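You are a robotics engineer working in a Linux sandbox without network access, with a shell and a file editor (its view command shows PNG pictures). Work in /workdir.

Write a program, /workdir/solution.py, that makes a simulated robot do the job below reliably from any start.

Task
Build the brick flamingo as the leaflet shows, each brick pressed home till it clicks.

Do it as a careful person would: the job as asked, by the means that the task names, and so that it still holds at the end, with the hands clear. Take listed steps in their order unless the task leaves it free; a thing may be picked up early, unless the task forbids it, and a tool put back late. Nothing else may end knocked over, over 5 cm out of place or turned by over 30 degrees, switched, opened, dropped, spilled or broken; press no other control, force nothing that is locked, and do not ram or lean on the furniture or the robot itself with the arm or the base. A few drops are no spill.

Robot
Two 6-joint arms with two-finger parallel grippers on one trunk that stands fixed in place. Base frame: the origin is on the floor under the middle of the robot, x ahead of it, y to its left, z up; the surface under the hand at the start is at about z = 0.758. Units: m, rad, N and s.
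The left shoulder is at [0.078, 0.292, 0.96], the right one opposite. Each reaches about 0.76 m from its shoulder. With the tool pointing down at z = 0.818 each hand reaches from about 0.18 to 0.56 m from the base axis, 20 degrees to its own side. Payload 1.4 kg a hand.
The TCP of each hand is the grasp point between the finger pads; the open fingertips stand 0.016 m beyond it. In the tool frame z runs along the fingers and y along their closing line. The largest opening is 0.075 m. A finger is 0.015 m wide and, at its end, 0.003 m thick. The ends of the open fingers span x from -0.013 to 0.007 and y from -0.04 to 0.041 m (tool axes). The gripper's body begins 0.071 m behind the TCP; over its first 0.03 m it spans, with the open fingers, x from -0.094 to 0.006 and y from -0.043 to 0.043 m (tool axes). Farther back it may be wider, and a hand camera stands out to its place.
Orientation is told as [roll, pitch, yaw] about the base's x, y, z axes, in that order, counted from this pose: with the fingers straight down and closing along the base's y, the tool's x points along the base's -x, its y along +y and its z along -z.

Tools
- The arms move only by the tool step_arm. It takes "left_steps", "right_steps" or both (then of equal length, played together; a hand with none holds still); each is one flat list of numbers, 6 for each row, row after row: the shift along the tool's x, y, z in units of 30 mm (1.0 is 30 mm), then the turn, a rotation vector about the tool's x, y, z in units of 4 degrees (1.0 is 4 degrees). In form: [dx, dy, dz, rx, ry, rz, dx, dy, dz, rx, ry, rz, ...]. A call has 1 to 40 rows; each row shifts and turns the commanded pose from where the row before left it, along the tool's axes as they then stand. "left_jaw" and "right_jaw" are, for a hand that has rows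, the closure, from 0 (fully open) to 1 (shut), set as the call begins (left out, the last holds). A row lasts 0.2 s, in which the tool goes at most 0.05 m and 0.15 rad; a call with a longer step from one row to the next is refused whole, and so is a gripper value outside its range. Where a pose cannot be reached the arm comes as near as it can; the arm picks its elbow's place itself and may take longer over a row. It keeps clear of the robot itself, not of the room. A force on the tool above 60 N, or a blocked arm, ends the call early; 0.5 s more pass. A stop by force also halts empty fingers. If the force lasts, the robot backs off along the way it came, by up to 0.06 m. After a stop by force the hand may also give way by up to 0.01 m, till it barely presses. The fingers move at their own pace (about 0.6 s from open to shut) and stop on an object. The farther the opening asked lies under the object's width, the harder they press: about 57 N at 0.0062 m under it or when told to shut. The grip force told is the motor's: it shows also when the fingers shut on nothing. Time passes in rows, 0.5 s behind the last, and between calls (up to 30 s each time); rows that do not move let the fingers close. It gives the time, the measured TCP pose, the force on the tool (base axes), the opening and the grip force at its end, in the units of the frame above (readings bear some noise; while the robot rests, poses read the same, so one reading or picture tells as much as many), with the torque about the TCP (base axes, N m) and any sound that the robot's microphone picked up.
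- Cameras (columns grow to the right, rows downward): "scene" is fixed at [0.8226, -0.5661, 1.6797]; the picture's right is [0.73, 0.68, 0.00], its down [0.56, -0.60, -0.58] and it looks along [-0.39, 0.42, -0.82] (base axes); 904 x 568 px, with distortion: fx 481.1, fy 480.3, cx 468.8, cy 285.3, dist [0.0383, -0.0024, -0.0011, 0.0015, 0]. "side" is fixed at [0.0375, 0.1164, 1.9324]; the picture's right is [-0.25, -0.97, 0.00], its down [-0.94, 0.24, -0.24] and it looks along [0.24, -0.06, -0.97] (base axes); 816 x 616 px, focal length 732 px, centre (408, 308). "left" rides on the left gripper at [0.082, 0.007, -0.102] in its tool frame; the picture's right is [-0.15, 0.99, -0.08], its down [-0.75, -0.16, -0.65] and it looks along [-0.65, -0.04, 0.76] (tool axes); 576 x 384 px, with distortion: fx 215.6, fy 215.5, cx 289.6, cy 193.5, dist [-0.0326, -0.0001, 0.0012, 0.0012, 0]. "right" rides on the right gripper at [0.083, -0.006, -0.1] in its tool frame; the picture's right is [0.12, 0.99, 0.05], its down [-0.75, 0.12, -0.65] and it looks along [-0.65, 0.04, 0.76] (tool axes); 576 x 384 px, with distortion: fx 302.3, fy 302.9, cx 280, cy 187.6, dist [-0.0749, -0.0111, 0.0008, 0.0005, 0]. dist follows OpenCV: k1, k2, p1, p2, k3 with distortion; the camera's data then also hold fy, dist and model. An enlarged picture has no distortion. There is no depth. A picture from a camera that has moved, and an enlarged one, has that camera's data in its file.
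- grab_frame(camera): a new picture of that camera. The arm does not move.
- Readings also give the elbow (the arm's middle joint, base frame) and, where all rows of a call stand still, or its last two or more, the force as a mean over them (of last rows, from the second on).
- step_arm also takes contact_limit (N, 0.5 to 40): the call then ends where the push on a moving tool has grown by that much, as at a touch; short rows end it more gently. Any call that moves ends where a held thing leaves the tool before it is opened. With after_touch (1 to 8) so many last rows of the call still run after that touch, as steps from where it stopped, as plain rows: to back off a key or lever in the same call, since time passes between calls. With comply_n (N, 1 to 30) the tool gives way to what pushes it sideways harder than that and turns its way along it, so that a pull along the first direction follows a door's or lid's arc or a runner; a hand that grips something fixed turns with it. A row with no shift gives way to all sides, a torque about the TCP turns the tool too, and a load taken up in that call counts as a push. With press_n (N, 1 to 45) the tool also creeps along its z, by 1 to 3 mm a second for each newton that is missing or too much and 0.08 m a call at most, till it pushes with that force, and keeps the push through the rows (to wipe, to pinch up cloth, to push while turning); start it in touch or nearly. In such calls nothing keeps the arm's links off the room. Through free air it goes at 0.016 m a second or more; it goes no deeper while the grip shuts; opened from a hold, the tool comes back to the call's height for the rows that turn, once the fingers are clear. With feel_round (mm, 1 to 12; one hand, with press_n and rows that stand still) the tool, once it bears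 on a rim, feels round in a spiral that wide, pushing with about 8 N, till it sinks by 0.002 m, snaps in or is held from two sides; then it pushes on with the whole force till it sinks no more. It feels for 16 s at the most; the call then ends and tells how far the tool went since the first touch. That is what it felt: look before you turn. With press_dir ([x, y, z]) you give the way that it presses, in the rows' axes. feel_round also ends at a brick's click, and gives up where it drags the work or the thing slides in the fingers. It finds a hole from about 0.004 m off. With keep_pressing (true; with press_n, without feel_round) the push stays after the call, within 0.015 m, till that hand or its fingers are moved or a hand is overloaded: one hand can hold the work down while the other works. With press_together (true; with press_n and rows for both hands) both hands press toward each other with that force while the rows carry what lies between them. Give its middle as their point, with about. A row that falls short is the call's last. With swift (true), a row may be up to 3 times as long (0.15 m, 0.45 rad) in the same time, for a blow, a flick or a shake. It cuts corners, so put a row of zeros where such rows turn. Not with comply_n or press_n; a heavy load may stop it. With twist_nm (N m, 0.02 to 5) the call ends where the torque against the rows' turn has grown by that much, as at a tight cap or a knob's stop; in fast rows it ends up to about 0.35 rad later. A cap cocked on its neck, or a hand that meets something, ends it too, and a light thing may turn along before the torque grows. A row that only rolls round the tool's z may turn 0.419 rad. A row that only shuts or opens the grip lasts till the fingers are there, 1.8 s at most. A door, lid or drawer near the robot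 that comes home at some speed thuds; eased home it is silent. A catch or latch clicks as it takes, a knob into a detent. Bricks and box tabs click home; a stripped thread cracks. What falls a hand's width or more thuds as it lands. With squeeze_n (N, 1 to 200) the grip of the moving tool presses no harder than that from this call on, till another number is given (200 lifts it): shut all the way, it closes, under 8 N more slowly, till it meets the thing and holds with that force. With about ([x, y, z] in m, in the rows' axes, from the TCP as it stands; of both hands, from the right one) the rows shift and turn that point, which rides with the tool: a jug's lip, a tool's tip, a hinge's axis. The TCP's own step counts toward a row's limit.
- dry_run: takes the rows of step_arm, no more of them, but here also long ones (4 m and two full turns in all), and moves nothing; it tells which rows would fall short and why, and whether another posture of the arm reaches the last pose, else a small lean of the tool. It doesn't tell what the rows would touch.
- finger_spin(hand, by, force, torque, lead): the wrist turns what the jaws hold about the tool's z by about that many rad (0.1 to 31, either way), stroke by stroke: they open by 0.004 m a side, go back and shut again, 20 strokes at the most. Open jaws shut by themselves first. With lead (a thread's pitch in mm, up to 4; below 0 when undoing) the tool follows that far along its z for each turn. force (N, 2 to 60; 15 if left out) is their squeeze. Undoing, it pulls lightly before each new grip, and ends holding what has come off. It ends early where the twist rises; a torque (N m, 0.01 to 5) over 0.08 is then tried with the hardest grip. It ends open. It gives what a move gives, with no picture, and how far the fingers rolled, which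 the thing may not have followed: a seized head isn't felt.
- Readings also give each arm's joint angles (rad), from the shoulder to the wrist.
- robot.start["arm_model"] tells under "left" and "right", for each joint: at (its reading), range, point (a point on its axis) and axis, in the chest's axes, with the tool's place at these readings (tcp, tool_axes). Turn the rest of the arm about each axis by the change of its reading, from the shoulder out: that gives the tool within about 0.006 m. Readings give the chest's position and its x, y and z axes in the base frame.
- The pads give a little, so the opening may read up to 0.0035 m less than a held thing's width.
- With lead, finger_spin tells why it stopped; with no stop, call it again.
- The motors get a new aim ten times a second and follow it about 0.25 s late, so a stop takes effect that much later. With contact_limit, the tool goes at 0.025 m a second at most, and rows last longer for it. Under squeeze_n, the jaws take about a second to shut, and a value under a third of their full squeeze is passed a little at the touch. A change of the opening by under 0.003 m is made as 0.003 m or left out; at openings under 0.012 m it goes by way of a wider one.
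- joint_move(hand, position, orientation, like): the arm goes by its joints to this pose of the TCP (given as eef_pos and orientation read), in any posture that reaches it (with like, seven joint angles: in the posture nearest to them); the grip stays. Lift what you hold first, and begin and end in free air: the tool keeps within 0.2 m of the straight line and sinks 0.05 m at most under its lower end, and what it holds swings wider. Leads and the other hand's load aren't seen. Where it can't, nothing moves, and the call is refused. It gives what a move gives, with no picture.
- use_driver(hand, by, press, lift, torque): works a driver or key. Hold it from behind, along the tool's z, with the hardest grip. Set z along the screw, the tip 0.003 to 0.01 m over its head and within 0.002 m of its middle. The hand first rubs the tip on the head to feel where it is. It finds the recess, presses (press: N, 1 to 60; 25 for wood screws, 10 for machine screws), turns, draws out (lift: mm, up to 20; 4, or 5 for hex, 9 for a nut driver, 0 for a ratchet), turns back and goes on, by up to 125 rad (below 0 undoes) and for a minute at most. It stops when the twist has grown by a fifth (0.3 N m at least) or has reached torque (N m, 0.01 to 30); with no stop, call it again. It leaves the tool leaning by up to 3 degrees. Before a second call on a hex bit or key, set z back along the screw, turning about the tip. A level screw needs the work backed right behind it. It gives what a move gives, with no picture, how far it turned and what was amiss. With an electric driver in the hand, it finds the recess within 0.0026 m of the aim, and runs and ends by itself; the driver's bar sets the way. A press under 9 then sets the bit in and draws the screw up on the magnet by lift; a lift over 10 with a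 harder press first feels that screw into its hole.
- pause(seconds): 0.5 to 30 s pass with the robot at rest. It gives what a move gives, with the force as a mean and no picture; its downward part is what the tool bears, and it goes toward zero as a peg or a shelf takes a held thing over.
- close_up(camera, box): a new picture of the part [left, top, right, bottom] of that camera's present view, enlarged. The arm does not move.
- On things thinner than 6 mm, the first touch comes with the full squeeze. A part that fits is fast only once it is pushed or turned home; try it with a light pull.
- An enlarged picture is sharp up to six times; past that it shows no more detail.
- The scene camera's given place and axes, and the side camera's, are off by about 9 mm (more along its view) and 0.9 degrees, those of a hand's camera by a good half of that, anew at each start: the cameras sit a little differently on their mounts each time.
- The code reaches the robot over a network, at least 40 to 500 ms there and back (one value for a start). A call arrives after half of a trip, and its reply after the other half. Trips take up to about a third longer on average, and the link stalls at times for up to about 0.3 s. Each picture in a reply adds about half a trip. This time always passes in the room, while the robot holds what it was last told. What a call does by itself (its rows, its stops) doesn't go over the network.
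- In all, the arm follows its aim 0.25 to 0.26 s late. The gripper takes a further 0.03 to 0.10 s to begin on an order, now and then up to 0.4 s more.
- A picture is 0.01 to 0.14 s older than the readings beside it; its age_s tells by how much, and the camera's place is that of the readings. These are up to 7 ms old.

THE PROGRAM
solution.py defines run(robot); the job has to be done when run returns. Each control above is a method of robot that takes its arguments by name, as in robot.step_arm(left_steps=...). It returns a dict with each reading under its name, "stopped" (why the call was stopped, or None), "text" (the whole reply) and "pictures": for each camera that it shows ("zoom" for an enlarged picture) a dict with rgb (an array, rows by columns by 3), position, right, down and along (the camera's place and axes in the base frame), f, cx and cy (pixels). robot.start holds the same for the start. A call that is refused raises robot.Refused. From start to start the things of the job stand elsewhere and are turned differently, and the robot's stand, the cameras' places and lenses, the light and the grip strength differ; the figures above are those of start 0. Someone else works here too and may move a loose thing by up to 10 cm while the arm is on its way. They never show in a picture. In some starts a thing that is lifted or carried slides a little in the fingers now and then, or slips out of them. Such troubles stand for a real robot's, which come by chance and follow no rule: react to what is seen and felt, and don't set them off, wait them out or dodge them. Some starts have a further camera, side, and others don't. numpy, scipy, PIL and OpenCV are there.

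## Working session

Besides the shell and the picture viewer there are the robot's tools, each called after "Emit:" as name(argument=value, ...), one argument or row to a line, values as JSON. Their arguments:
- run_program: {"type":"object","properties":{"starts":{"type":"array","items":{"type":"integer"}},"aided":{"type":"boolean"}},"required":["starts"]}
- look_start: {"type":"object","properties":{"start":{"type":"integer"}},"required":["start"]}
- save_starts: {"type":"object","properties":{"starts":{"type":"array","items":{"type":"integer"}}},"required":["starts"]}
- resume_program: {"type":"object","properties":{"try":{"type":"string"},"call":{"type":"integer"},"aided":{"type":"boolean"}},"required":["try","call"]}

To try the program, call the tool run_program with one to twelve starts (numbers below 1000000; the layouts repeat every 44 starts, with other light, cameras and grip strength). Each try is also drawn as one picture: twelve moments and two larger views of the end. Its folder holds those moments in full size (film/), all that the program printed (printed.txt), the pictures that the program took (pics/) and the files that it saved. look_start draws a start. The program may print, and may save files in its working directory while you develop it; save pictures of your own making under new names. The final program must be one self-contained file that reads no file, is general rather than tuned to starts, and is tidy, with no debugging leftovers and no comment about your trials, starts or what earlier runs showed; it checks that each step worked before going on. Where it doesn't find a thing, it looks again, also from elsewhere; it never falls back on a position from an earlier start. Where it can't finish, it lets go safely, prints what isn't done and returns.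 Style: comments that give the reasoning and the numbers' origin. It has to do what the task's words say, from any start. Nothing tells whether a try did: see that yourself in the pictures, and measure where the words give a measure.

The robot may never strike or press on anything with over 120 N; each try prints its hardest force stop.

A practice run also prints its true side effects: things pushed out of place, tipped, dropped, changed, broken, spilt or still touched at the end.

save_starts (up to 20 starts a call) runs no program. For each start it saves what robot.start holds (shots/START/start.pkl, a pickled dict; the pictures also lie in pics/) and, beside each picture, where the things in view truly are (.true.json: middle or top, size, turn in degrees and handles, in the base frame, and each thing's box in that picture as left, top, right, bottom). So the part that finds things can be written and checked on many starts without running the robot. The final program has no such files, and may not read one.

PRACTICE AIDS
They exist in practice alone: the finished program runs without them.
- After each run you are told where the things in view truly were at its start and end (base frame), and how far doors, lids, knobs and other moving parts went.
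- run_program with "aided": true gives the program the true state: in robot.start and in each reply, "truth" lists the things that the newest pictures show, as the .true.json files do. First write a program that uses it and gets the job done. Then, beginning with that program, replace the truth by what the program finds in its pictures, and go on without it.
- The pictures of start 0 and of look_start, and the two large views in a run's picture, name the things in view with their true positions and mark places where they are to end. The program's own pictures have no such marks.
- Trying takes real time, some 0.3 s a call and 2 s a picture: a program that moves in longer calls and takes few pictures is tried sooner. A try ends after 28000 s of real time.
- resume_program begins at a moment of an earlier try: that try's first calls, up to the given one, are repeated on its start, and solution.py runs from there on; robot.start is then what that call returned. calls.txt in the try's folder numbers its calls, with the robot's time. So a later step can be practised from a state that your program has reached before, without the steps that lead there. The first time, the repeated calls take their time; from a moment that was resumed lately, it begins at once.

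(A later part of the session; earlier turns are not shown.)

```bash
cd /workdir && cat src/h_plan.py; cat dev/sum.sh dev/show.sh; ls runs | tail -14
```

```text
from g_bench import *


# ----------------------------------------------------------------------------
# Choosing grips, places to put a brick down, paths and viewpoints
# ----------------------------------------------------------------------------

PAD = np.array([-2, 0, 8]) * MM       # middle of the part of a pad that lies on a brick
FINGER_ROOM = 7 * MM                  # the open fingers stand this far off a brick's sides
RAKE_GAP = 40 * MM                    # from this opening on, the gripper's racks are drawn in
STUD_GAP = 13 * MM                    # at this one the fingertips stand on two neighbouring studs
LIFT = 32 * MM                        # clears a neighbouring brick and its studs
HOVER = 8 * MM                        # a brick this far over its place is just clear of the studs
EASY_REACH = 0.44                     # from an arm's axis; beyond it the hand begins to lean
# Choices are weighed in one measure, in which an extra putting down and picking up costs:
REGRIP = 2.5


class Grips:
    """Ways to hold one kind of brick, as tool frames in the brick's frame."""

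    def __init__(self, shape, frames, width=None):
        self.shape, self.frames = shape, np.asarray(frames)
        across = np.abs(self.frames[:, :2, 1])
        square = np.linalg.norm(across, axis=1) if shape.form == "round" else across.max(1)
        self.skew = np.arccos(np.minimum(square, 1)).round(3)          # between the pads and the sides
        # A pad is about 30 mm long at a brick's top.
        self.width = (2 * shape.half[across.argmax(1)] + 30 * MM * np.tan(self.skew)).round(3)
        if width:
            self.width[:] = width
        self.lean = np.arccos(np.clip(-self.frames[:, 2, 2], -1, 1))
        self.pad = apply(self.frames, [PAD])[:, 0]

    def askew(self, twist, cant):
        """The same grips, turned about the upright and tipped toward one finger."""
        return Grips(self.shape, [shift(*pad) @ spin(EZ, twist) @ spin(np.cross(T[:3, 1], EZ), cant) @ shift(*-pad) @ T
                                  for T, pad in zip(self.frames, self.pad)])


def leaning_hand(lean, tip):
    """The tool leaning toward its camera, with its pads over the origin and
    the lowest corner of its fingers at the height tip."""
    T = spin(EY, -lean) @ FINGERS_DOWN @ shift(*-PAD)
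    return shift(z=tip - apply(T, np.array(Finger.OUTLINE[2:5]) * MM)[:, 2].min()) @ T


def all_grips(shape):
    """The hand leans to reach far out or high up, or to keep clear of something."""
    headings = {"round": range(0, 360, 15), "slope": (0, 180), "box": (0, 90, 180, 270)}[shape.form]
    # Any lower, a fingertip would jam between the green plate and the next studs.
    tips = {GREEN_PLATE: (3,), PINK_PLATE: (1.5,)}.get(shape, (5, 8.5, 12))
    hands = [leaning_hand(lean * DEG, tip * MM) for lean in (-38, -30, -20, -10, 0, 10, 20, 30, 38, 45, 51)
             for tip in tips]
    middle = shift(x=-3 * MM * (shape.form == "slope"))
    frames = []
    for heading in headings:
        length, width = shape.half[::-1] if heading % 180 else shape.half
        if 2 * width < WIDEST - 8 * MM:
            frames += [middle @ spin(EZ, heading * DEG) @ shift(x=along * MM) @ hand for hand in hands
                       for along in (-32, -16, -8, 0, 8, 16, 32) if not along or abs(along * MM) < length - 14 * MM]
    return Grips(shape, frames)


GRIPS = {shape: all_grips(shape) for shape in SHAPES[1:]}
# Where the hand can't get square to a brick, it comes askew and rights the brick as it shuts.
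SKEWS = np.array([(0, 0), (0, -15), (0, 15), (-14, 0), (14, 0), (-28, 0), (28, 0)]) * DEG
SKEWED = {shape: [grips.askew(*skew) for skew in SKEWS[:1 if shape.form == "round" else None]]
          for shape, grips in GRIPS.items()}


def like_turns(shape):
    """The turns of a brick that make no difference to gripping it."""
    return spin(EZ, np.arange(0, 360, 15) * DEG) if shape.form == "round" else shape.turns


def at_best_turn(shape, costs):
    """For each of a brick's grips, the least cost among those that differ from it by such a turn."""
    count = len(like_turns(shape))
    return np.tile(np.reshape(costs, (len(costs), count, -1)).min(1), count)


def strain(arm, poses, least):
    """A cost that grows toward the end of the arm's reach, for working at these
    poses and lifting off them."""
    ease = np.minimum(arm.ease(poses), arm.ease(shift(z=LIFT) @ poses) + least / 2)
    near = least / np.maximum(ease, least / 2)
    return np.where(near < 1.8, 0.03 / least * near + 0.15 * near ** 4, np.inf)


def crowding(arm, grips, poses, cost, relief, bench=None):
    """The cost, raised steeply where the hand comes near something; with a bench,
    also where it comes down on clutter, whose height is only a guess."""
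    # Beside a thin plate the fingertips have to go down between the studs.
    margin = 4.5 * MM if grips.shape.height == BRICK_HEIGHT else -2.5 * MM
    for width in np.unique(grips.width):
        chosen = np.isfinite(cost) & (grips.width == width)
        placed = apply(poses[chosen], arm.hull(width - 2 * MM, width + 2 * FINGER_ROOM + 3 * MM))
        lack = np.maximum(margin + read_map(relief, placed) - placed[..., 2], 9 * MM * near_trunk(placed)).max(-1)
        cost[chosen] += np.where(lack < 8 * MM, (lack / (1.7 * MM)) ** 2, np.inf)
        if bench:
            depth = (bench.table + CLUTTER_HEIGHT - placed[..., 2]) * read_map(bench.clutter, placed)
            cost[chosen] += np.clip(depth.max(-1) / (1.5 * MM), 0, 7)
    return cost


def doubt(bench, poses):
    """A cost for tool poses like those that were tried in vain: with the camera
    on the same side, or with the fingers at the same places."""
    return sum(3 * bell((poses - tried)[..., :3, 3], 30 * MM)
               * (bell((poses - tried)[..., :3, 0], 0.4) + bell(np.cross(poses[..., :3, 1], tried[:3, 1]), 0.4))
               for tried in bench.tried)


def taking_cost(arm, grips, T, relief, bench):
    """For each grip, the cost of picking a brick up at T, or of putting it down there."""
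    poses = shift(z=max(bench.table - T[2, 3], 0)) @ T @ grips.frames
    cost = strain(arm, poses, 0.02) + (grips.lean / (35 * DEG)) ** 2 + doubt(bench, poses)
    cost += np.linalg.norm(grips.pad[:, :2], axis=1) / (60 * MM) + grips.pad[:, 2] / (25 * MM)
    return crowding(arm, grips, poses, cost, relief, bench)


def approach_height(T):
    """A hand that leans toward its camera has to be higher for that to look down on the brick."""
    return 50 * MM + 60 * MM * np.maximum(-T[..., 2, 0], 0)


def picking_cost(arms, brick, relief, bench):
    """The cost of picking a brick up with each skew, arm and grip; it is higher
    where the camera can't see the brick."""
    costs = []
    for grips, arm in itertools.product(SKEWED[brick.shape], arms):
        poses = brick.pose @ grips.frames
        eyes = (poses @ arm.mount)[:, :3, 3] + np.outer(approach_height(poses), EZ)
        costs.append(taking_cost(arm, grips, brick.pose, relief, bench) + 5.5 * np.sqrt(grips.skew / (14 * DEG))
                     + 5 * hidden(relief, eyes, brick.pose[:3, 3]))
    return np.reshape(costs, (-1, len(arms), len(costs[0])))


def seat_of(step):
    """The middle of the studs that carry this step's brick, on the plate."""
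    shape, slot = FLAMINGO[step]
    studs = np.vstack([apply(T, np.insert(part.studs.centres, 2, part.height, 1)) for part, T in FLAMINGO[:step]])
    return studs[(np.abs(apply(inv(slot), studs)) < np.r_[shape.half, MM]).all(1)].mean(0)


def fitting_cost(arm, grips, step, bench, relief):
    """For each of the brick's like turns and each grip, the cost of pressing it
    on: best with an upright hand right over the studs."""
    shape, slot = FLAMINGO[step]
    slots = slot @ shape.turns
    poses = (bench.plate @ slots)[:, None] @ grips.frames
    off = np.linalg.norm((apply(slots, grips.pad) - seat_of(step))[..., :2], axis=-1)
    cost = 4 * strain(arm, poses, 0.08) + (grips.lean / (16 * DEG)) ** 2 + (off / (8 * MM)) ** 2 + doubt(bench, poses)
    cost[:, (grips.lean > 35 * DEG) | (grips.skew > 5 * DEG)] = np.inf
    # Past the brick, the camera has to see the model close under it.
    corners = np.vstack([apply(T, part.corners) for part, T in FLAMINGO[:step]])
    for way, index in np.argwhere(np.isfinite(cost)):
        below = apply(inv(slots[way]), corners)
        seen = ~shape.body.hides(below - HOVER * EZ, (grips.frames[index] @ arm.mount)[:3, 3])
        cost[way, index] += (min(below[seen, 2].max(initial=-60 * MM), 0) / (25 * MM)) ** 2
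    return crowding(arm, grips, poses, cost, relief)


def free_spots(bench, shape, room, most=28):
    """Frames at which a brick could be put down, spread over the table, and a
    cost for each that grows as things stand nearer."""
    places = lattice(np.arange(0.15, 0.62, 0.012), np.arange(-0.6, 0.6, 0.012), [bench.table])
    # Near the middle both arms reach, so those places come first.
    worth = np.minimum(read_map(room, places), shape.reach + 30 * MM) - 0.06 * np.abs(places[:, 1])
    worth -= 0.03 * places[:, 0]
    chosen = []
    for place in places[np.argsort(-worth)]:
        if len(chosen) < most and read_map(room, place) > shape.half.min() + 10 * MM \
                and all(norm(place - other) > 0.035 + 0.15 * abs(place[1]) for other in chosen):
            chosen.append(place)
    yaws = [0] if shape.form == "round" else np.arange(0, 360 / shape.symmetry, 30) * DEG
    spots = np.array([shift(*place) @ spin(EZ, yaw) for place in chosen for yaw in yaws]).reshape(-1, 4, 4)
    gap = read_map(room, apply(spots, shape.sole)).min(-1)
    return spots[gap > 10 * MM], 15 * MM / gap[gap > 10 * MM]


class Route:
    """The cheapest ways to get a brick onto the model. Where no single grip of
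    one arm suits both ends, the brick is put down and taken anew on the way."""

    def __init__(self, bench, arms, brick):
        self.bench, self.arms, self.brick = bench, arms, brick
        self.renew()

    def renew(self):
        self.relief, self.spots = self.bench.relief(without=[self.brick]), None

    def plan_stops(self):
        """For each free spot, the cost of going on from there with one or two grips."""
        bench, grips = self.bench, GRIPS[self.brick.shape]
        self.spots, tight = free_spots(bench, grips.shape, bench.free_room(self.relief))
        handling = np.stack([self.handling(arm, grips, self.relief) for arm in self.arms], 1)
        finish = np.array([self.fitting(arm, grips).min(0) for arm in self.arms])
        for _ in range(2):
            self.onward = REGRIP + tight + (handling + finish).min((1, 2))
            stopping = (handling + self.onward[:, None, None]).min(0, initial=np.inf)
            finish = np.minimum(finish, at_best_turn(grips.shape, stopping))

    def handling(self, arm, grips, relief):
        costs = [taking_cost(arm, grips, spot, relief, self.bench) for spot in self.spots]
        return np.reshape(costs, (-1, len(grips.frames)))

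    def fitting(self, arm, grips):
        shallow = np.maximum(grips.pad[:, 2] - BRICK_HEIGHT - 2 * MM, 0)      # held by its very top
        return fitting_cost(arm, grips, len(self.bench.built), self.bench, self.relief) + (shallow / (0.7 * MM)) ** 2

    def stopping(self, arm, grips):
        """For each spot and grip, the cost of putting the brick down there and going on."""
        if self.spots is None:
            self.plan_stops()
        return self.handling(arm, grips, self.relief) + self.onward[:, None]

    def plan(self):
        """Choose the arm and the grip to pick the brick up with; gives the whole way's cost."""
        grips, taking = GRIPS[self.brick.shape], picking_cost(self.arms, self.brick, self.relief, self.bench)
        finish = np.array([self.fitting(arm, grips).min(0) for arm in self.arms])
        if (taking + finish).min() >= taking.min() + finish.min() + REGRIP + 1.5:
            stopping = [self.stopping(arm, grips).min(0, initial=np.inf) for arm in self.arms]
            finish = np.minimum(finish, at_best_turn(grips.shape, stopping))
        skew, which, index = cheapest(taking + finish)
        self.arm, self.square, self.grip = self.arms[which], grips.frames[index], SKEWED[grips.shape][skew].frames[index]
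        return (taking + finish).min()


class Clearing(Route):
    """The ways to move a brick to where it can still be reached later, when the
    table will look like the future relief."""

    def __init__(self, bench, arms, brick, future):
        super().__init__(bench, arms, brick)
        self.future = future

    def fitting(self, arm, grips):
        return np.full((1, len(grips.frames)), np.inf)

    def plan_stops(self):
        grips, relief = GRIPS[self.brick.shape], np.maximum(self.relief, self.future)
        self.spots, tight = free_spots(self.bench, grips.shape, self.bench.free_room(relief))
        self.onward = 2 * tight + np.hstack([self.handling(arm, grips, relief) for arm in self.arms]).min(1)


def walled_in(bench, arms):
    """Clearings for the bricks that will be hard to get at once the model has grown."""
    for brick in list(bench.loose):
        last_use = max(step for step, (shape, _) in enumerate(FLAMINGO) if shape is brick.shape)
        if norm((brick.pose - bench.plate)[:3, 3]) < 0.25 and last_use > len(bench.built):
            now, later = (bench.relief([brick], parts=parts) for parts in (bench.built, FLAMINGO[:last_use]))
            if picking_cost(arms, brick, later, bench).min() > picking_cost(arms, brick, now, bench).min() + REGRIP + 2:
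                yield Clearing(bench, arms, brick, later)


def best_slide(bench, arms, urgency):
    """The shift that brings the plate within easy reach, if one is worth the
    trouble, and clearings for the bricks that lie in its way."""
    moves = lattice(np.arange(-16, 3) * 0.01, np.arange(-15, 16) * 0.01, [0])
    length, way = np.linalg.norm(moves, axis=1), np.linspace(0, moves, 9)[1:]
    far = np.min([np.linalg.norm((bench.plate[:3, 3] + moves - arm.kin.base)[:, :2], axis=1) for arm in arms], axis=0)
    cost = urgency * (np.maximum(far - EASY_REACH, 0) / 0.026) ** 3 + 3 * REGRIP * (length > 0) + 20 * length
    swept = way[:, :, None] + apply(bench.plate, BASE.sole)
    standing = distance_map((bench.clutter > 0) | (bench.relief(bench.loose, parts=[]) > bench.table + MM))
    cost += 600 * length * (read_map(standing, swept) < 4 * MM).any(2).mean(0)
    cost += (read_map(distance_map(bench.top), swept[-1]).max(1) / (8 * MM)) ** 2
    blocking = {}
    for brick in bench.loose:
        beyond = np.abs(apply(inv(bench.plate), apply(brick.pose, brick.shape.corners) - way[:, :, None]))[..., :2] - BASE.half
        gap = beyond.max(3).min(2)
        blocking[brick] = (length > 0) & ((gap.min(0) < 4 * MM) | (gap[-1] < 14 * MM))
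    best = (cost + 1.5 * REGRIP * sum(blocking.values())).argmin()
    trace("   slide plan", far[length == 0][0], moves[best] / MM, far[best], cost[best], sum(b[best] for b in blocking.values())) if far[length == 0][0] > 0.48 else 0  # DEV
    future = bench.relief(bench.loose, parts=FLAMINGO, plate=shift(*moves[best]) @ bench.plate, margin=10 * MM)
    return moves[best], [Clearing(bench, arms, brick, future) for brick in blocking if blocking[brick][best]]


def rakes(shape):
    """Ways to hook one fingertip between a brick's studs. Tipped toward that
    finger, the hand can lean more, and so reach farther, than for a grip."""
    hook = shift(*shape.studs.centres.mean(0), shape.height + MM)
    frames = [hook @ spin(EZ, heading * DEG) @ spin(EX, side * cant * DEG) @ FINGERS_DOWN
              @ shift(0, side * (RAKE_GAP / 2 + 3 * MM), -16 * MM)
              for heading in range(0, 360, 10) for side in (1, -1) for cant in (20, 35, 50, 58, 64, 69)]
    return Grips(shape, frames, RAKE_GAP - 2 * FINGER_ROOM)


def best_rake(bench, arms, brick):
    """The arm, the hook and the shift with which to draw a brick to where it is
    easier to grip; None if that isn't worth the trouble."""
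    relief = bench.relief([brick])

    def trouble(T):
        misses = sum(norm((tried - T)[:3, 3]) < 45 * MM for tried in bench.tried)
        return picking_cost(arms, Brick(brick.shape, T), relief, bench).min() + 3 * misses

    best, hooks = (trouble(brick.pose) - 3 * REGRIP, None), rakes(brick.shape)
    costs = np.array([taking_cost(arm, hooks, brick.pose, relief, bench) for arm in arms])
    which, index = cheapest(costs)
    arm, hook, room = arms[which], hooks.frames[index], bench.free_room(relief)
    for heading in spin(EZ, np.arange(0, 360, 20) * DEG):
        way = np.array([shift(*length * heading[:3, 0]) @ brick.pose for length in np.arange(1, 14) * 0.01])
        along = Grips(brick.shape, inv(brick.pose) @ way @ hook, hooks.width[0])
        cost = np.maximum.accumulate(np.maximum(taking_cost(arm, along, brick.pose, relief, bench), costs.min()))
        cost += 3 * np.cumsum(read_map(room, apply(way, brick.shape.sole)).min(1) < 2 * MM)
        # Drawn by its top, a brick tips over unless its sole reaches well ahead of the studs.
        ahead = brick.shape.studs.centres.mean(0) + 14 * MM * (inv(brick.pose) @ heading)[:2, 0]
        cost += 30 * (np.abs(ahead) > brick.shape.half).any()
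        for T, so_far in zip(way[3::3], cost[3::3]):
            if so_far < best[0]:
                best = min(best, (so_far + trouble(T), (arm, hook, (T - brick.pose)[:3, 3])), key=lambda option: option[0])
    return best[1]


def plate_grips():
    """The plate is too wide for the jaws, so the fingertips pinch three rows of its studs."""
    frames = [shift(*stud) @ spin(EZ, heading * DEG) @ leaning_hand(lean * DEG, PLATE_HEIGHT)
              for heading in (0, 90, 180, 270) for lean in (0, 12, 24, 35, 44) for stud in BASE.studs.centres
              if (np.abs(stud) < BASE.half - PITCH)[0 if heading % 180 else 1]]
    return Grips(BASE, frames, 2 * (PITCH + STUD_RADIUS))


def stud_touches(shape, along):
    """Ways to hold the fingertips 3 mm over the pair of studs that far along a brick."""
    frames = [shift(along) @ spin(EZ, heading * DEG) @ shift(aside * MM) @ leaning_hand(lean * DEG, shape.studs.top + 3 * MM)
              for heading in range(0, 360, 180 if len(shape.studs.centres) == 2 else 90)
              for lean in range(-30, 31, 10) for aside in (0, 3, 6)]
    return Grips(shape, frames, STUD_GAP)


def best_path(bench, arm, goal, gap):
    """Joint angles to go through for the tool to get to goal. Paths stay low
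    and over the table, so that a brick that slips out neither tumbles nor is lost."""
    points, tight, wide = arm.bulk(gap), bench.relief(), bench.relief(margin=18 * MM)
    ends, limits = (arm.pose, goal), arm.kin.limits.T + arm.offsets + [[0.04], [-0.04]]
    limits[0, 2] = 20 * DEG - arm.kin.fore_angle

    def bypass(T, height, inward):
        move = -inward * unit((T[:3, 3] - arm.kin.base) * [1, 1, 0]) + max(height - T[2, 3], 0) * EZ
        q = arm.kin.inverse(shift(*move) @ T)
        return np.clip(q, *limits) if move.any() else q

    best = np.inf, None
    for detour in sorted(lattice([0, 0.03, 0.07, 0.12, 0.17, 0.22], *[[0, 0.06, 0.14]] * 2), key=sum):
        if 6 * detour.sum() > best[0]:
            break
        height = min(T[2, 3] for T in ends) + detour[0]
        path = [arm.joints, *(bypass(T, height, inward) for T, inward in zip(ends, detour[1:])), arm.kin.inverse(goal)]
        poses = arm.kin.forward(np.vstack([np.linspace(a, b, int(np.abs(b - a) @ [20, 20, 20, 10, 10, 5]) + 2)[1:]
                                           for a, b in zip(path, path[1:])]))
        cost = 6 * detour.sum() + 30 * np.sum(clearance(tight, poses, points) < 3 * MM)
        cost += np.sum(np.clip(1 - clearance(wide, poses, points) / (18 * MM), 0, 1))
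        cost += 30 * np.sum(near_trunk(apply(poses, points)).max(1) ** 2)
        if arm.held:
            cost += 0.1 * np.sum(read_map(bench.top, poses[:, :3, 3]) == 0)
        best = min(best, (cost, path), key=lambda option: option[0])
    if best[0] > 20: trace("   tight path", best[0])  # DEV
    return [b for a, b in zip(best[1], best[1][1:]) if np.abs(b - a).max() > 1e-6]


# Camera frames (in the tool's axes) round a target: bearing, elevation, distance, twist.
VIEW_PLAN = lattice(np.arange(-60, 61, 30) * DEG, np.array([38, 50, 62, 75, 88, 100]) * DEG,
                    [0.21, 0.27, 0.34, 0.42, 0.5, 0.6], np.array([-60, 0, 60]) * DEG)
VIEWS = np.array([spin(EZ, bearing) @ spin(EY, elevation - np.pi / 2) @ shift(z=distance) @ spin(EZ, twist)
                  @ spin(EY, CLEAR_VIEW) @ FINGERS_DOWN for bearing, elevation, distance, twist in VIEW_PLAN])


def viewpoints(bench, arm, target, distance):
    """Tool poses from which the hand's camera sees the target, best first: from
    about that distance, steeply, and without a long way to go."""
    outward = target - arm.kin.base
    poses = shift(*target) @ spin(EZ, np.arctan2(outward[1], outward[0])) @ VIEWS @ shift(*-arm.mount[:3, 3])
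    _, elevation, far, twist = VIEW_PLAN.T
    cost = (np.log(far / distance) / 0.35) ** 2 + ((elevation - 70 * DEG) / (22 * DEG)) ** 2 + np.abs(twist) / 2
    cost += np.abs(arm.kin.inverse(poses) - arm.joints).sum(1) / 4
    points = arm.bulk(WIDEST)
    usable = (arm.ease(poses) > 0.06) & (clearance(bench.relief(margin=20 * MM), poses, points) > 25 * MM)
    usable &= ~near_trunk(apply(poses, points)).any(1)
    cost += 5 * hidden(bench.relief(), (poses @ arm.mount)[:, :3, 3], target)
    # Taller things, which aren't mapped, stand toward the table's ends.
    _, y, z = np.moveaxis(apply(poses, points), -1, 0)
    cost += (np.minimum(np.abs(y) - 0.45, bench.table + 0.26 - z).max(1).clip(0) / (25 * MM)) ** 2
    return poses[usable][np.argsort(cost[usable])]


def unlike(arm, poses, count):
    """The first of the poses, and then those whose postures differ the most."""
    postures, chosen = arm.kin.inverse(poses), [0]
    while len(chosen) < min(count, len(poses)):
        chosen.append(np.linalg.norm(postures[:, None] - postures[chosen], axis=2).min(1).argmax())
    return poses[chosen[:len(poses)]]
#!/bin/bash
for d in /workdir/runs/$1*; do echo -n "$(basename $d): "; grep -aE "BUILT|INTERR|tight|put |top press|twist -?[12]|^#[0-9]* slide|clearing|fell short|rake|upset" $d/out.txt | sed -E 's/ BUILT /:B/; s/INTERRUPTED the //; s/(put) .*/\1/; s/pick .*(twist [-0-9]*).*/\1/; s/ \[.*//' | cut -c2-75 | paste -sd'|' ; done
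#!/bin/bash
# show.sh RUN FROM TO [width]
awk -v a=$2 -v b=$3 '{n=substr($1,2)+0} n>=a&&n<=b' /workdir/runs/$1/out.txt | grep -v "   build\|search done" | sed -E 's/ resid.*//; s/ +/ /g; s/([0-9]\.[0-9])[0-9]+/\1/g' | cut -c1-${4:-150}
041_start144
041_start145
042_start142
042_start146
042_start147
042_start148
042_start149
042_start150
042_start151
042_start152
042_start153
042_start154
042_start155
042_start156
```

```bash
cd /workdir && dev/sum.sh 042; cat src/j_join.py
```

```text
042_start142: 141 put|179:B1|205:B2|232:B3|260:B4|293:B5|322:B6|333 put|387:B7|398 put|487:B8|516:B9|547:B10|576:B11|590 put|643:B12|673:B13|685 put|720:B14|768:B15
042_start146: 163:B1|189:B2|218:B3|246:B4|282:B5|330:B6|358:B7|371 put|411:B8|439:B9|471:B10|500:B11|528:B12|532 white 1x2 brick is no longer there|563:B13|620:B14|662:B15
042_start147: 147:B1|175:B2|201:B3|254:B4|265 put|303:B5|317 put|377:B6|409:B7|441:B8|467:B9|505:B10|542:B11|583:B12|595 put|646:B13|660 put|704:B14|735:B15|744    top press 26 0|745 top of the red slope is out of reach|754    top press 26 0|764    top press 26 0|777    top press 38 0|778 top of the red slope is out of reach|787    top press 38 0|797    top press 38 0|810    top press 38 0|811 top of the red slope is out of reach|820    top press 38 0|831    top press 38 0|841    top press 42 0|842 top of the red slope is out of reach|850    top press 42 0|857    top press 42 0
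042_start148: 107 slide|158:B1|194:B2|227:B3|258:B4|270 put|305:B5|342:B6|371:B7|371 slide|399 brick's place is out of reach with this grip|401 put|447:B8|476:B9|476 twist 15|490 put|540:B10|568:B11|579 put|629:B12|655:B13|685:B14|715:B15
042_start149: 180:B1|208:B2|235:B3|264:B4|293:B5|293 twist 15|302 put|339:B6|372:B7|405:B8|443:B9|482 fingers did not shut on the sides of the red slope|524 fingers did not shut on the sides of the red slope|526 twist 28|538 put|599:B10|637:B11|676:B12|709:B13|741:B14|773:B15
042_start150: 108 clearing|120 put|127 slide|170:B1|183 left arm stopped: stopped in row 15 (left hand): the held thing left t|215:B2|217 orange round brick is no longer there|244 brick or the model is not where it was|246 put|267 model has moved|278 brick or the model is not where it was|282 model has moved|293 brick or the model is not where it was|349 put
042_start151: 141:B1|179:B2|209:B3|243:B4|278:B5|308:B6|340:B7|385:B8|389 pink round brick has moved|420:B9|431 put|488:B10|517:B11|529 put|588:B12|641:B13|641 rake left black slope|657 twist 15|669 put|890 black slope did not go onto its studs|892 put|949    top press 26 1|951:B14|980:B15|989    top press 26 0|997    top press 26 0|1002    top press 26 0|1007    top press 26 0
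042_start152: 107 slide|169:B1|207:B2|240:B3|268:B4|298:B5|333:B6|333 slide|390:B7|404 put|473:B8|485 put|494 pink round brick has moved|527:B9|527 twist 15|541 put|579:B10|607:B11|621 put|658:B12|660 white 1x2 brick is no longer there|678 put|724:B13|756:B14|768 put|819:B15
042_start153: 442:B1|455 put|494:B2|524:B3|537 put|576:B4|588 put|632:B5|646 put|688:B6|701 put|748:B7|784:B8|819:B9|819 twist 15|829 put|864:B10|875 put|915:B11|941:B12|982:B13|1015:B14|1023 INTERRUPTED something keeps the fingers from the pink 2x2 plate|1033 INTERRUPTED something keeps the fingers from the pink 2x2 plate|1049 fingers did not shut on the sides of the pink 2x2 plate|1061 fingers did not shut on the sides of the pink 2x2 plate|1063 rake right pink 2x2 plate|1065 pink 2x2 plate has moved|1081 fingers did not shut on the sides of the pink 2x2 plate|1083 rake right pink 2x2 plate|1106 rake right pink 2x2 plate|1155:B15
042_start154: 150:B1|181:B2|207:B3|246:B4|272:B5|302:B6|331:B7|379:B8|411:B9|422 put|461:B10|475 put|512:B11|540:B12|583:B13|593 put|639:B14|688:B15|696    top press 26 0|705    top press 26 0|710    top press 26 0|715    top press 26 0
042_start155: 513 clearing|515 white 1x2 brick is no longer there|519 green 2x2 plate is no longer there|552:B1|578:B2|608:B3|622 put|633 orange round brick is no longer there|670:B4|740:B5|920 twist 15|932 put|935 INTERRUPTED something lies where the brick was to be put|937 put|977:B6|1014:B7|1018 pink 2x4 brick has moved|1032 put|1080:B8|1114:B9|1128 put|1165:B10|1193:B11|1226:B12|1266 twist 15|1268 white 1x2 brick is no longer there|1510 twist 14|1512 white 1x2 brick is no longer there|1576    tight path 36.2|1588 put|1599 white 1x2 brick is no longer there
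042_start156: 140:B1|177:B2|204:B3|233:B4|237 orange round brick is no longer there|253 put|293:B5|293 twist 14|297 pink 2x6 brick is no longer there|301 twist 15|313 put|356:B6|356 rake left white slope|374 twist 28|386 put|431:B7|498 brick's place is out of reach with this grip|523:B8|550:B9|592:B10|596 pink round brick is not between the fingers|629:B11|664:B12|711:B13|722 put|757:B14|787:B15
from i_look import *


# ----------------------------------------------------------------------------
# Setting a held brick on its studs and pressing it home
# ----------------------------------------------------------------------------

CATCH = 0.8 * MM          # the studs' bevels draw in a brick that is no farther off ...
CAUGHT = 3.6 * MM         # ... and it then sinks below this height over its place
TOUCH = 3.0               # N; enough to rest on something
SWING, SHOULDER = np.eye(6)[:2]
# A swing of each joint (rad) that is sure to make it slide both ways; it raises the hand.
WIND_UP = np.array([18, -20, -65, 45, 36, 36]) * 1e-3
# Pushes (N), each with its place (mm) along the brick: a tight one is rocked
# home. Push fits take up to 38 N, and the robot stops by itself at 60.
PUSHES = (12, 0), (26, 0), (40, 0), (40, -5), (40, 5), (47, 0)


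def off_by(shape, T):
    """How far the worst corner of a brick is beside its place."""
    return np.linalg.norm((apply(T, shape.sole) - shape.sole)[:, :2], axis=1).max()


def push_point(step, aside):
    """Where to push on this step's brick, on the plate. Beyond the legs it would pry the tower off."""
    point = seat_of(step) + aside * MM * EX
    if point[2] > BRICK_HEIGHT:
        point[0] = np.clip(point[0], -2 * PITCH + 3 * MM, 3 * PITCH - 3 * MM)
    return point


class Joining:
    """The loose plate slides more easily than a brick on its studs, so a miss
    can't be rubbed out. It is measured and mended in the air."""

    def __init__(self, bench, arm, slot):
        self.bench, self.arm, self.slot, self.shape = bench, arm, slot, arm.held.shape
        self.clicks = arm.clicks
        self.off = shift(z=LIFT)             # the brick's frame in that of its place
        self.bias = np.zeros(3)              # what the pictures are found to add to that
        self.level = bench.plate[2, 3]
        # A neighbour in the same layer is passed at a distance.
        last, beside = bench.built[-1][0], (slot - bench.built[-1][1])[:3, 3]
        touching = abs(beside[0]) < self.shape.half[0] + last.half[0] + 2 * MM and abs(beside[2]) < MM
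        self.away = 10 * MM * np.sign(beside[0]) * touching * EX

    @property
    def home(self):
        return self.sunk and self.arm.clicks > self.clicks

    @property
    def sunk(self):
        return self.caught and self.off[2, 3] < STUD_HEIGHT / 2

    @property
    def caught(self):
        return self.off[2, 3] < CAUGHT and off_by(self.shape, self.off) < 3 * CATCH

    def tool_for(self, share, height):
        """The tool pose that holds the brick over its place, with a share of the distance to a neighbour."""
        T = self.bench.plate @ shift(*share * self.away) @ self.slot @ inv(self.arm.held.pose)
        if self.arm.ease(shift(z=HOVER) @ T) < 0:
            raise Interrupted("the brick's place is out of reach with this grip")
        return self.arm.above(T, height)

    def measure(self):
        """Take the brick and its place from one picture, so that the errors of
        the arm and of the camera's mount drop out."""
        bench, arm, shape = self.bench, self.arm, self.shape
        place, brick = bench.plate @ self.slot, arm.pose @ arm.held.pose
        # The plate at the tower's foot fixes the tower's distance best.
        picture = arm.look(np.vstack([around(shape, brick, 4 * MM), ball(place[:3, 3], 35 * MM),
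                                      ball(np.r_[place[:2, 3], self.level], 48 * MM)]), 1.0)
        parts = [(part, inv(self.slot) @ T) for part, T in bench.built]
        beside = [(part, inv(picture.camera) @ place @ T) for part, T in parts if T[2, 3] > -MM]
        held = locate(picture, [(shape, np.eye(4))], brick, 2 * MM, beside)
        # A brick that has caught may have lifted the model along, or set it down again.
        guesses = place, brick @ inv(self.off), shift(z=self.level - bench.plate[2, 3]) @ place
        model = best_fit((find(picture, parts, guess, radius, [(shape, held.pose)]) for radius in (6 * MM, 13 * MM)
                          for guess in guesses for find in (locate_level, locate)), 0.7)
        if (inv(model.pose) @ held.pose)[2, 3] < BRICK_HEIGHT:
            # Its lower rim is now hidden, or merges with the brick under it, and would
            # mislead; so its distance and turn are kept as they were seen in free air.
            sight = np.r_[unit(inv(held.pose)[:3, 3]), 0, 0, 0] / (0.02 * MM)
            steady = locate(picture, [(shape, np.eye(4))], brick, 2 * MM, beside,
                            belief(2 * MM, 0.05 * DEG) + np.outer(sight, sight))
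            held = steady if steady.score > held.score - 0.15 else held
        keep("measure", n=arm.robot.n, step=len(bench.built), slot=self.slot, held=held.pose, model=model.pose, mount=arm.mount, gap=arm.gap, camera=picture.camera)  # DEV
        trace("   measure", held.score, model.score, "off", mmdeg(inv(model.pose) @ held.pose), "slip", mmdeg(inv(arm.held.pose) @ arm.mount @ held.pose)[[0, 2, 4]], "place", mmdeg(inv(place) @ picture.camera @ model.pose)[[0, 1, 2, 5]], "F", arm.force[2])  # DEV
        if min(held.score, model.score) < 0.4:
            raise Interrupted("the brick or the model is not where it was")
        arm.held.pose, self.off = arm.mount @ held.pose, shift(*-self.bias) @ inv(model.pose) @ held.pose
        bench.plate = upright(picture.camera @ model.pose) @ inv(self.slot)
        if self.off[2, 3] > 0.65 * STUD_HEIGHT:
            self.clicks = arm.clicks         # any click so far came from another joint

    def way_up(self):
        """Commands that lift the brick off; the shoulder goes first, so that it doesn't rub."""
        arm = self.arm
        low, top = arm.kin.inverse(np.array([self.tool_for(0, HOVER), self.tool_for(1, LIFT)]))
        return arm.leading(arm.joints - 0.008 * SHOULDER + np.outer([0, 0.15, 1], top - low))

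    def line_up(self, command, aim):
        """Hover where the shoulder alone can lower the brick to the aim, as friction
        then keeps the other joints still, and lower it. Gives the command for that
        hover, and how far the brick landed from where it was expected.

        A small correction would be swallowed by friction or end in a jerk. So each
        one repeats the whole approach, on which the joints lag as they did before.
        """
        arm = self.arm
        low, side, top = arm.kin.inverse(np.array([self.tool_for(0, HOVER), self.tool_for(1, HOVER + 8 * MM),
                                                   self.tool_for(1, LIFT)]))
        approach = np.array([top + WIND_UP, top, side, low]) - low
        # Far out, the shoulder would rise on a straight way down and then lag on the wrong side.
        approach[:, 1] = np.minimum(approach[:, 1], [-0.06, -0.035, -0.012, 0])
        for attempt in range(14):
            arm.send(np.vstack([self.way_up() if attempt else arm.sent, command + approach]), 7 * MM)
            self.measure()
            if self.caught:
                return command, 0
            place = arm.pose @ arm.held.pose @ inv(self.off) @ shift(*aim)
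            turns = np.linspace(-0.01, 0.06, 141)
            # The swing joint creeps on a little the way it came.
            postures = arm.joints - 0.0007 * SWING + np.outer(turns, SHOULDER)
            lowered = inv(place) @ arm.kin.forward(postures) @ arm.held.pose
            touch = np.abs(lowered[:, 2, 3] - STUD_HEIGHT).argmin()
            miss = off_by(self.shape, lowered[touch])
            trace("   hover", attempt, "miss", miss / MM, mmdeg(shift(*aim) @ lowered[touch]), "resid", (arm.read - command) * 1000)  # DEV
            if miss < CATCH * (0.9 + 0.08 * attempt) and tilt_of(lowered[touch]) < (1 + 0.1 * attempt) * DEG:
                arm.send([command + (turns[touch] + TOUCH * arm.bearing(arm.pose, place[:3, 3])) * SHOULDER], 3 * MM)
                trace("   landed")  # DEV
                self.measure()
                return command, ((self.off - lowered[touch])[:3, 3] - aim) * [1, 1, 0]
            if attempt > 2 and miss > 8 * MM:
                break
            change = arm.kin.inverse(place @ shift(z=STUD_HEIGHT) @ inv(arm.held.pose)) - arm.joints
            rise = (HOVER - STUD_HEIGHT) * (2 if self.off[2, 3] < STUD_HEIGHT + 0.5 * MM else 1)    # more if it rests
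            change += 0.0007 * SWING - SHOULDER * rise / norm((place[:3, 3] - arm.kin.base)[:2])
            command = command + change * (1 if miss > 2.5 * MM else 0.7)
        raise Interrupted(f"the {self.shape.name} could not be lined up with its studs")

    def unloaded(self):
        """The command that leaves no load on the hand once the brick is home and the model on the table."""
        arm = self.arm
        drop = (arm.pose @ arm.held.pose)[2, 3] - self.bias[2] - self.slot[2, 3] - self.level
        lead = (arm.sent - arm.read).clip(-FRICTION, FRICTION)
        return arm.kin.inverse(shift(z=-drop) @ arm.pose) - arm.offsets + lead

    def press(self):
        """Push ever harder till the brick clicks, as long as it may be on its studs."""
        arm, bench, rest = self.arm, self.bench, self.unloaded()
        for force, aside in PUSHES:
            if self.home or not self.caught and (force > 30 or off_by(self.shape, self.off) > 2 * CATCH):
                break
            arm.push(rest, force, apply(bench.plate, push_point(len(bench.built), aside)))
            trace("   press", force, "click" * (arm.clicks > self.clicks))  # DEV
            self.measure()
        return rest

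    def run(self):
        """Gives the command that leaves the hand at the seated brick without a load."""
        arm = self.arm
        self.measure()
        self.level = self.bench.plate[2, 3]
        command = arm.kin.inverse(self.tool_for(0.3, HOVER + 5 * MM)) - arm.offsets - np.sign(WIND_UP) * FRICTION
        # The pictures may err by some tenths of a millimetre; each miss tells where not to aim.
        aims = lattice(*[np.linspace(-2, 2, 21) * MM] * 2, [0])
        chance, drift = bell(aims, CATCH), 0
        for _ in range(8):
            command, slid = self.line_up(command, aims[chance.argmax()] - drift)
            drift = (drift + slid) / 2
            rest = self.press()
            if self.sunk:
                keep("home", n=arm.robot.n, clicked=self.home)  # DEV
                return rest
            # On top of the studs the brick's true height is known; pictures err along the line of sight.
            excess, sight = self.off[2, 3] - STUD_HEIGHT, unit((inv(arm.held.pose) @ arm.mount)[:3, 3])
            error = sight * excess * sight[2] / (sight[2] ** 2 + 0.2) * (abs(excess) < 1.6 * MM)
            chance *= 1 - 0.8 * bell(aims - (self.off[:3, 3] - error) * [1, 1, 0], CATCH)
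            arm.send(self.way_up(), 7 * MM)
            self.measure()
            if self.caught:                  # so fast that the model came along
                return self.press()
            self.bias += error
        raise Interrupted(f"the {self.shape.name} did not go onto its studs")
```

```bash
cd /workdir && cat src/e_arm.py; cat dev/pics.py dev/st.py
```

```text
from d_find import *


# ----------------------------------------------------------------------------
# An arm with its hand camera
# ----------------------------------------------------------------------------

WIDEST = 75 * MM
ROW_UNITS = np.repeat([30 * MM, 4 * DEG], 3)
# Measured on the arm: how far each joint trails its command while it slides
# (rad), and how hard it pushes for a given lead (N m / rad).
FRICTION = np.array([4.3, 14, 9, 6, 7, 8]) * 1e-3
STIFFNESS = np.array([80, 80, 80, 10, 10, 10])
# Drawn in and 0.25 m over the table, the hand is clear of everything on it.
HOME = np.array([0, -0.08, 0.13, -0.2, 0, 0])
# The middle of what the camera sees past the fingers lies this far off the tool's z.
CLEAR_VIEW = 21 * DEG
# Middle and half size of the beam that carries the arms, of a shoulder and of the mast, from pictures.
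TRUNK = np.array([[(0, 0, 0.83), (0.16, 0.432, 0.03)], [(0, 0.3, 1), (0.115, 0.045, 0.2)],
                  [(0, 0, 1.3), (0.03, 0.03, 0.45)]])
KEEP_OFF = 20 * MM        # the robot refuses to go much nearer to itself


class Interrupted(Exception):
    """A step did not go as planned; look again and plan anew."""


def zoom_box(data, points, margin):
    """The part of a camera's view that shows these points (in the camera's frame)."""
    size = np.array(np.shape(data["rgb"])[1::-1], float)
    lens = np.array([[data["f"], 0, data["cx"]], [0, data.get("fy", data["f"]), data["cy"]], [0, 0, 1]])
    ahead = np.c_[np.clip(points[:, :2] / np.maximum(points[:, 2:], 1e-3), -1.4, 1.4), np.ones(len(points))]
    pixels = cv2.projectPoints(ahead, np.zeros(3), np.zeros(3), lens,
                               np.array(data.get("dist", np.zeros(5)), float))[0][:, 0]
    low, high = np.clip(pixels.min(0), 0, size), np.clip(pixels.max(0), 0, size)
    half = size * np.clip(margin * ((high - low) / size).max(), 1 / 6, 1) / 2
    middle = np.clip((low + high) / 2, half, size - half)
    return [float(v) for v in np.r_[middle - half, middle + half]]


def ball(middle, radius):
    return middle + radius * np.vstack([np.eye(3), -np.eye(3)])


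def around(shape, T, margin):
    return np.vstack([ball(corner, margin) for corner in apply(T, shape.corners)])


def near_trunk(points):
    """For each point, from 0 where it keeps off the robot's trunk to 1 where it touches."""
    near, out = points[..., 0] < TRUNK[0, 1, 0] + KEEP_OFF, np.zeros(points.shape[:-1])
    beyond = np.maximum(np.abs(np.abs(points[near])[:, None] - TRUNK[:, 0]) - TRUNK[:, 1], 0)
    out[near] = np.maximum(1 - np.linalg.norm(beyond, axis=-1).min(-1) / KEEP_OFF, 0)
    return out


class FixedCamera:
    def __init__(self, robot, name):
        self.robot, self.name, self.lens = robot, name, robot.start["pictures"][name]
        self.camera = told_frame(self.lens)

    def look(self, points, margin=1.0):
        box = zoom_box(self.lens, apply(inv(self.camera), points), margin)
        return picture_from(self.robot.close_up(camera=self.name, box=box)["pictures"]["zoom"], self.camera)


class Arm:
    """Poses are true ones: the readings corrected by the joints' zero errors."""

    def __init__(self, robot, hand):
        self.robot, self.hand, self.side = robot, hand, 1 if hand == "left" else -1
        self.model, self.chest = robot.start["arm_model"][hand], np.array(robot.start["chest position"])
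        self.told = self.kin = Kinematics(self.model, self.chest)     # as the robot reckons, and as calibrated
        self.range = self.kin.limits.T + [[0.02], [-0.02]]
        self.range[0, 2] = 9 * DEG - self.kin.fore_angle      # the elbow stays short of straight
        self.offsets, self.clicks, self.pops = np.zeros(6), 0, 0
        self.note(robot.start)
        self.first = self.sent = self.read     # the joint angles at the start, and the commanded ones
        self.adrift = False                    # whether a stop has moved that command
        self.lens = robot.start["pictures"][hand]
        self.mount = inv(self.pose) @ told_frame(self.lens)
        self.held = None                       # a Brick, with its pose in the tool's frame

    def note(self, reply):
        rotation = Rotation.from_euler("xyz", reply[self.hand + "_orientation"]).as_matrix()
        # The pose is told in finer steps than the joint angles are.
        self.read = self.told.inverse(frame(rotation, reply[self.hand + "_eef_pos"]) @ FINGERS_DOWN)
        self.gap, self.posture = reply[self.hand + "_finger_gap"], list(reply[self.hand + "_joint angles"])
        # A joint clicks as it goes home, and pops as it springs.
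        self.clicks += str(reply.get("heard")).count("click")
        self.pops += str(reply.get("heard")).count("pop")
        if reply.get("heard") and reply["heard"] != "click": trace("   HEARD", reply["heard"])  # DEV
        self.force = np.array(reply.get(self.hand + "_mean force", reply[self.hand + "_wrist_force"]))  # DEV
        self.reply = reply  # DEV

    @property
    def joints(self):
        return self.read + self.offsets

    @property
    def pose(self):
        return self.kin.forward(self.joints)

    @property
    def camera(self):
        return self.pose @ self.mount

    def ease(self, T):
        """How far (rad) the joints stay from their limits, and the elbow from
        straight, at a tool pose or a stack of them; negative out of reach."""
        q = self.kin.inverse(T) - self.offsets
        room = np.minimum(q - self.kin.limits[:, 0], self.kin.limits[:, 1] - q).min(-1)
        # Near a straight elbow or a wrist bent right aside, small steps of the
        # tool need large ones of the joints.
        return np.minimum.reduce([room, (q[..., 2] + self.kin.fore_angle - 10 * DEG) / 2,
                                  65 * DEG - np.abs(q[..., 4])])

    def hull(self, *gaps):
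        """Points on the underside of the hand as it goes between these openings."""
        inner, outer = min(gaps) / 2, max(gaps) / 2
        z, far, thick = np.array(Finger.SECTIONS[::-1]).T * MM
        points = []
        for level in np.array([16, 9, 1, -9, -22, -40]) * MM:
            back, out = np.interp(level, z, far), outer + np.interp(level, z, thick)
            points.append(lattice(np.linspace(back, 7 * MM, int(-back / (15 * MM)) + 2),
                                  [-out, -inner, inner, out], [level]))
        wide = max(50 * MM, outer + 30 * MM)
        return np.vstack(points + [
            lattice([-0.085], [-wide, -inner, inner, wide], [-0.046]),                     # finger carriers
            lattice(np.linspace(-0.1, 0.012, 5), np.linspace(-wide, wide, 5), [-0.06]),    # rack
            lattice([-0.1, 0.012], [-0.05, 0, 0.05], [-0.09]),
            lattice([-0.13, 0.0], [-0.04, 0.04], [-0.14, -0.21]),                          # wrist motors
            self.mount[:3, 3] - np.outer([0.03, 0.055], EX),                               # camera stalk
            apply(self.mount, lattice([-0.016, 0.016], [-0.016, 0.016], [-0.028, 0.003]))])

    def bulk(self, *gaps):
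        """The same from the present opening on, and with what the hand holds."""
        load = [apply(self.held.pose, self.held.shape.sole)] if self.held else []
        return np.vstack([self.hull(self.gap, *gaps)] + load)

    def above(self, T, height):
        """The pose that far over T, or as far as the arm gets; beside the trunk, aslant."""
        rises = height * lattice([0, 0.3, 0.6], [0], [1])
        rise = rises[near_trunk(apply(T, self.bulk()) + rises[:, None]).max(1).argmin()]
        poses = np.array([shift(*share * rise) @ T for share in np.linspace(1, 0, 12)])
        return poses[np.minimum(self.ease(poses), 0.01).argmax()]

    def send(self, commands, step, gap=None, **options):
        """Go through these commanded joint angles in rows of about step metres."""
        path = [self.sent]
        for command in np.clip(commands, *self.range):
            probes = self.kin.forward(np.linspace(path[-1], command, 7))
            pace = max(max(norm(v[:3]) / step, norm(v[3:]) / min(4 * step, 0.13))
                       for v in map(to_twist, inv(probes[:-1]) @ probes[1:]))
            path.extend(np.linspace(path[-1], command, int(6 * pace) + 2)[1:])
        aims = self.told.forward(np.array(path))
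        rows = np.array([to_twist(T) / ROW_UNITS for T in inv(aims[:-1]) @ aims[1:]])
        if gap is not None:
            options[self.hand + "_jaw"] = float(np.clip(1 - gap / WIDEST, 0, 1))
            options.setdefault("squeeze_n", 200)           # lifts an earlier limit
        for first in range(0, len(rows), 40):
            options[self.hand + "_steps"] = rows[first:first + 40].ravel().tolist()
            reply = self.robot.step_arm(**options)
            self.note(reply)
            trouble = reply["stopped"] or [key for key in reply if "out of reach" in key]
            if trouble:
                self.sent, self.adrift = self.read, True
                raise Interrupted(f"the {self.hand} arm stopped: {trouble}")
        self.sent = path[-1]

    def leading(self, path):
        """Commands for a path of true joint angles: each joint leads by its friction."""
        commands, before, lead = [], self.joints, np.zeros(6)
        for q in path:
            moves = np.abs(q - before) > 0.2 * FRICTION
            lead, before = np.where(moves, np.sign(q - before) * FRICTION, lead), np.where(moves, q, before)
            commands.append(q - self.offsets + lead)
        return commands

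    def follow(self, path, step=35 * MM, **options):
        self.send(self.leading(path), step, **options)

    def glide(self, *poses, step=12 * MM, **options):
        """Take the tool along straight lines through these poses."""
        self.follow(self.kin.inverse(straight_way(self.pose, *poses)), step, **options)

    def bearing(self, T, point):
        """The extra lead of the joints for each newton of pushing down at a
        point. Shared out like this, it neither tilts nor shifts the soft hand."""
        return self.kin.torques(self.kin.inverse(T), point, -EZ) / STIFFNESS

    def push(self, rest, force, point):
        """Press down for a moment, from and back to the command rest. This has to fit in one
        call, as one that ends under a heavy load counts as blocked. A push in
        which a joint springs, often the one that has just clicked, is repeated."""
        for force in np.linspace(force, max(force, 0.7 * force + 13), 3):
            deep, clicks, pops = rest + force * self.bearing(self.pose, point), self.clicks, self.pops
            twist = to_twist(inv(self.told.forward(rest)) @ self.told.forward(deep))
            try:
                self.send([rest, deep, deep, deep, rest], max(7 * MM, norm(twist[:3]) / 14, norm(twist[3:]) / 56))
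            except Interrupted as why:       # the jolt of a brick that snaps home can set off the force stop
                trace("   push stopped", why)  # DEV
                self.send([self.read], 10 * MM)
            if self.pops == pops or self.clicks - clicks > self.pops - pops:
                return
            trace("   push again")  # DEV

    def grip(self, gap):
        self.send([self.sent] * 2, 10 * MM, gap)

    def settle(self, T, tolerance):
        """Nudge the joints that friction left short till the tool is at T."""
        for _ in range(4):
            if norm((self.pose - T)[:3, 3]) < tolerance:
                break
            miss, lead = self.kin.inverse(T) - self.joints, self.sent - self.read
            push = np.sign(miss) * np.maximum(np.sign(miss) * lead, 0.6 * FRICTION) + miss
            self.send([self.read + np.where(np.abs(miss) > 0.12 * FRICTION, push, lead)], 10 * MM)

    def anchor(self):
        """Rows count from the commanded pose, which is unknown after a stop;
        a joint move to where the hand is sets it anew."""
        aim = self.told.forward(self.read)
        angles = Rotation.from_matrix((aim @ FINGERS_DOWN)[:3, :3]).as_euler("xyz")
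        try:
            reply = self.robot.joint_move(hand=self.hand, position=aim[:3, 3].tolist(),
                                          orientation=angles.tolist(), like=self.posture)
        except self.robot.Refused as why:
            trace("anchor refused", why)  # DEV
            return
        self.sent, self.adrift = self.read, False
        self.note(reply)

    def look(self, points, margin=1.1):
        """A hand-camera picture, enlarged round these points of the room."""
        box = zoom_box(self.lens, apply(inv(self.camera), points), margin)
        data = self.robot.close_up(camera=self.hand, box=box)["pictures"]["zoom"]
        return picture_from(data, self.camera, [(Jaws(self.gap), inv(self.mount))])

    def find_fingers(self):
        """Measure how the camera sits on the hand from the open fingers' outline."""
        parts = [(Jaws(self.gap), np.eye(4))]
        picture = self.look(apply(self.pose, parts[0][0].edges(None)[0]), 1.25)
        picture.screens = []
        told = inv(self.mount)
        guesses = [Outline(picture, parts, shift(z=depth) @ told).slide(shift(z=depth) @ told, 16 * MM, 4)
                   for depth in np.arange(-24, 25, 2) * MM]
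        fits = (Fit(picture, parts, guess, prior=(told, belief(5 * MM, 0.5 * DEG)), blur=6)
                for _, guess in sorted(guesses, key=lambda guess: -guess[0]))
        fit = best_fit(fits, 1.0)
        trace(self.hand, "fingers", fit.score, to_twist(told @ inv(fit.pose)) / np.repeat([MM, DEG], 3))  # DEV
        # The long edges alone, with the tips missed, would score two thirds.
        if fit.score > 0.85:
            self.mount = inv(fit.pose)
        return fit.score > 0.85
"""pics.py OUT RUN:N ... -> montage of logged pictures, with the fits drawn where it was a 'measure'"""
import sys; sys.path.insert(0,'/workdir/dev')
from viz import *
ims=[]; cache={}
for a in sys.argv[2:]:
    run,n=a.split(':'); raw=n.endswith('r'); n=int(n.rstrip('r'))
    if run not in cache: cache={run:(calls(run),{k['n']:k for k in notes(run,'measure')})}
    C,M=cache[run]; pic=picture_from(zoom(C,n)); items=[]
    if n in M and not raw:
        k=M[n]; pic.screens=[(Jaws(k['gap']),inv(k['mount']))]; sh=FLAMINGO[k['step']][0]
        parts=[(s,inv(k['slot'])@T) for s,T in FLAMINGO[:k['step']]]
        items=[(Outline(pic,[(sh,np.eye(4))],k['held']),k['held']),(Outline(pic,parts,k['model'],[(sh,k['held'])]),k['model'])]
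    im=cv2.resize(overlay(pic,items),(576,384),interpolation=cv2.INTER_AREA); cv2.putText(im,a,(5,18),0,.55,(0,255,255),1,cv2.LINE_AA); ims.append(im)
w=2 if len(ims)<=4 else 3
while len(ims)%w: ims.append(ims[0]*0)
cv2.imwrite(sys.argv[1],np.vstack([np.hstack(ims[i:i+w]) for i in range(0,len(ims),w)]))
"""offline state loader"""
import sys; sys.path.insert(0,'/workdir/dev')
from cal_data import *
from viz import *
import devtools, k_build
from k_build import *
def state(run,n,C=None):
    devtools.S.robot=Fake(C or {0:read_first(run)}); j=devtools.restore(run,n,Builder); devtools.S.robot=None; return j
def read_first(run):
    with open(f'/workdir/runs/{run}/log.pkl','rb') as f: return pickle.load(f)
def mapview(run,B,extra=None,w=900,crop=None):
    colours=list(notes(run,'chart'))[-1]['colours']
    im=colours[...,::-1].copy(); im[B.clutter>0]=(im[B.clutter>0]*.4+np.array([0,0,150])).astype(np.uint8)
    cv2.drawContours(im,cv2.findContours(B.top,cv2.RETR_EXTERNAL,cv2.CHAIN_APPROX_SIMPLE)[0],-1,(255,255,0),1)
    for s in B.fixed[:1]: cv2.polylines(im,[cv2.convexHull(cells_of(s))],True,(255,0,0),2)
    for sh,T in [(b.shape,b.pose) for b in B.loose]+[(BASE,B.plate)]+(extra or []): cv2.polylines(im,[cv2.convexHull(cells_of(apply(T,sh.corners)))],True,(0,255,0),2)
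    im=np.ascontiguousarray(im.transpose(1,0,2)[::-1,::-1]); return cv2.resize(im,(w,w*im.shape[0]//im.shape[1]),interpolation=cv2.INTER_AREA)
devtools.S.quiet=False
```

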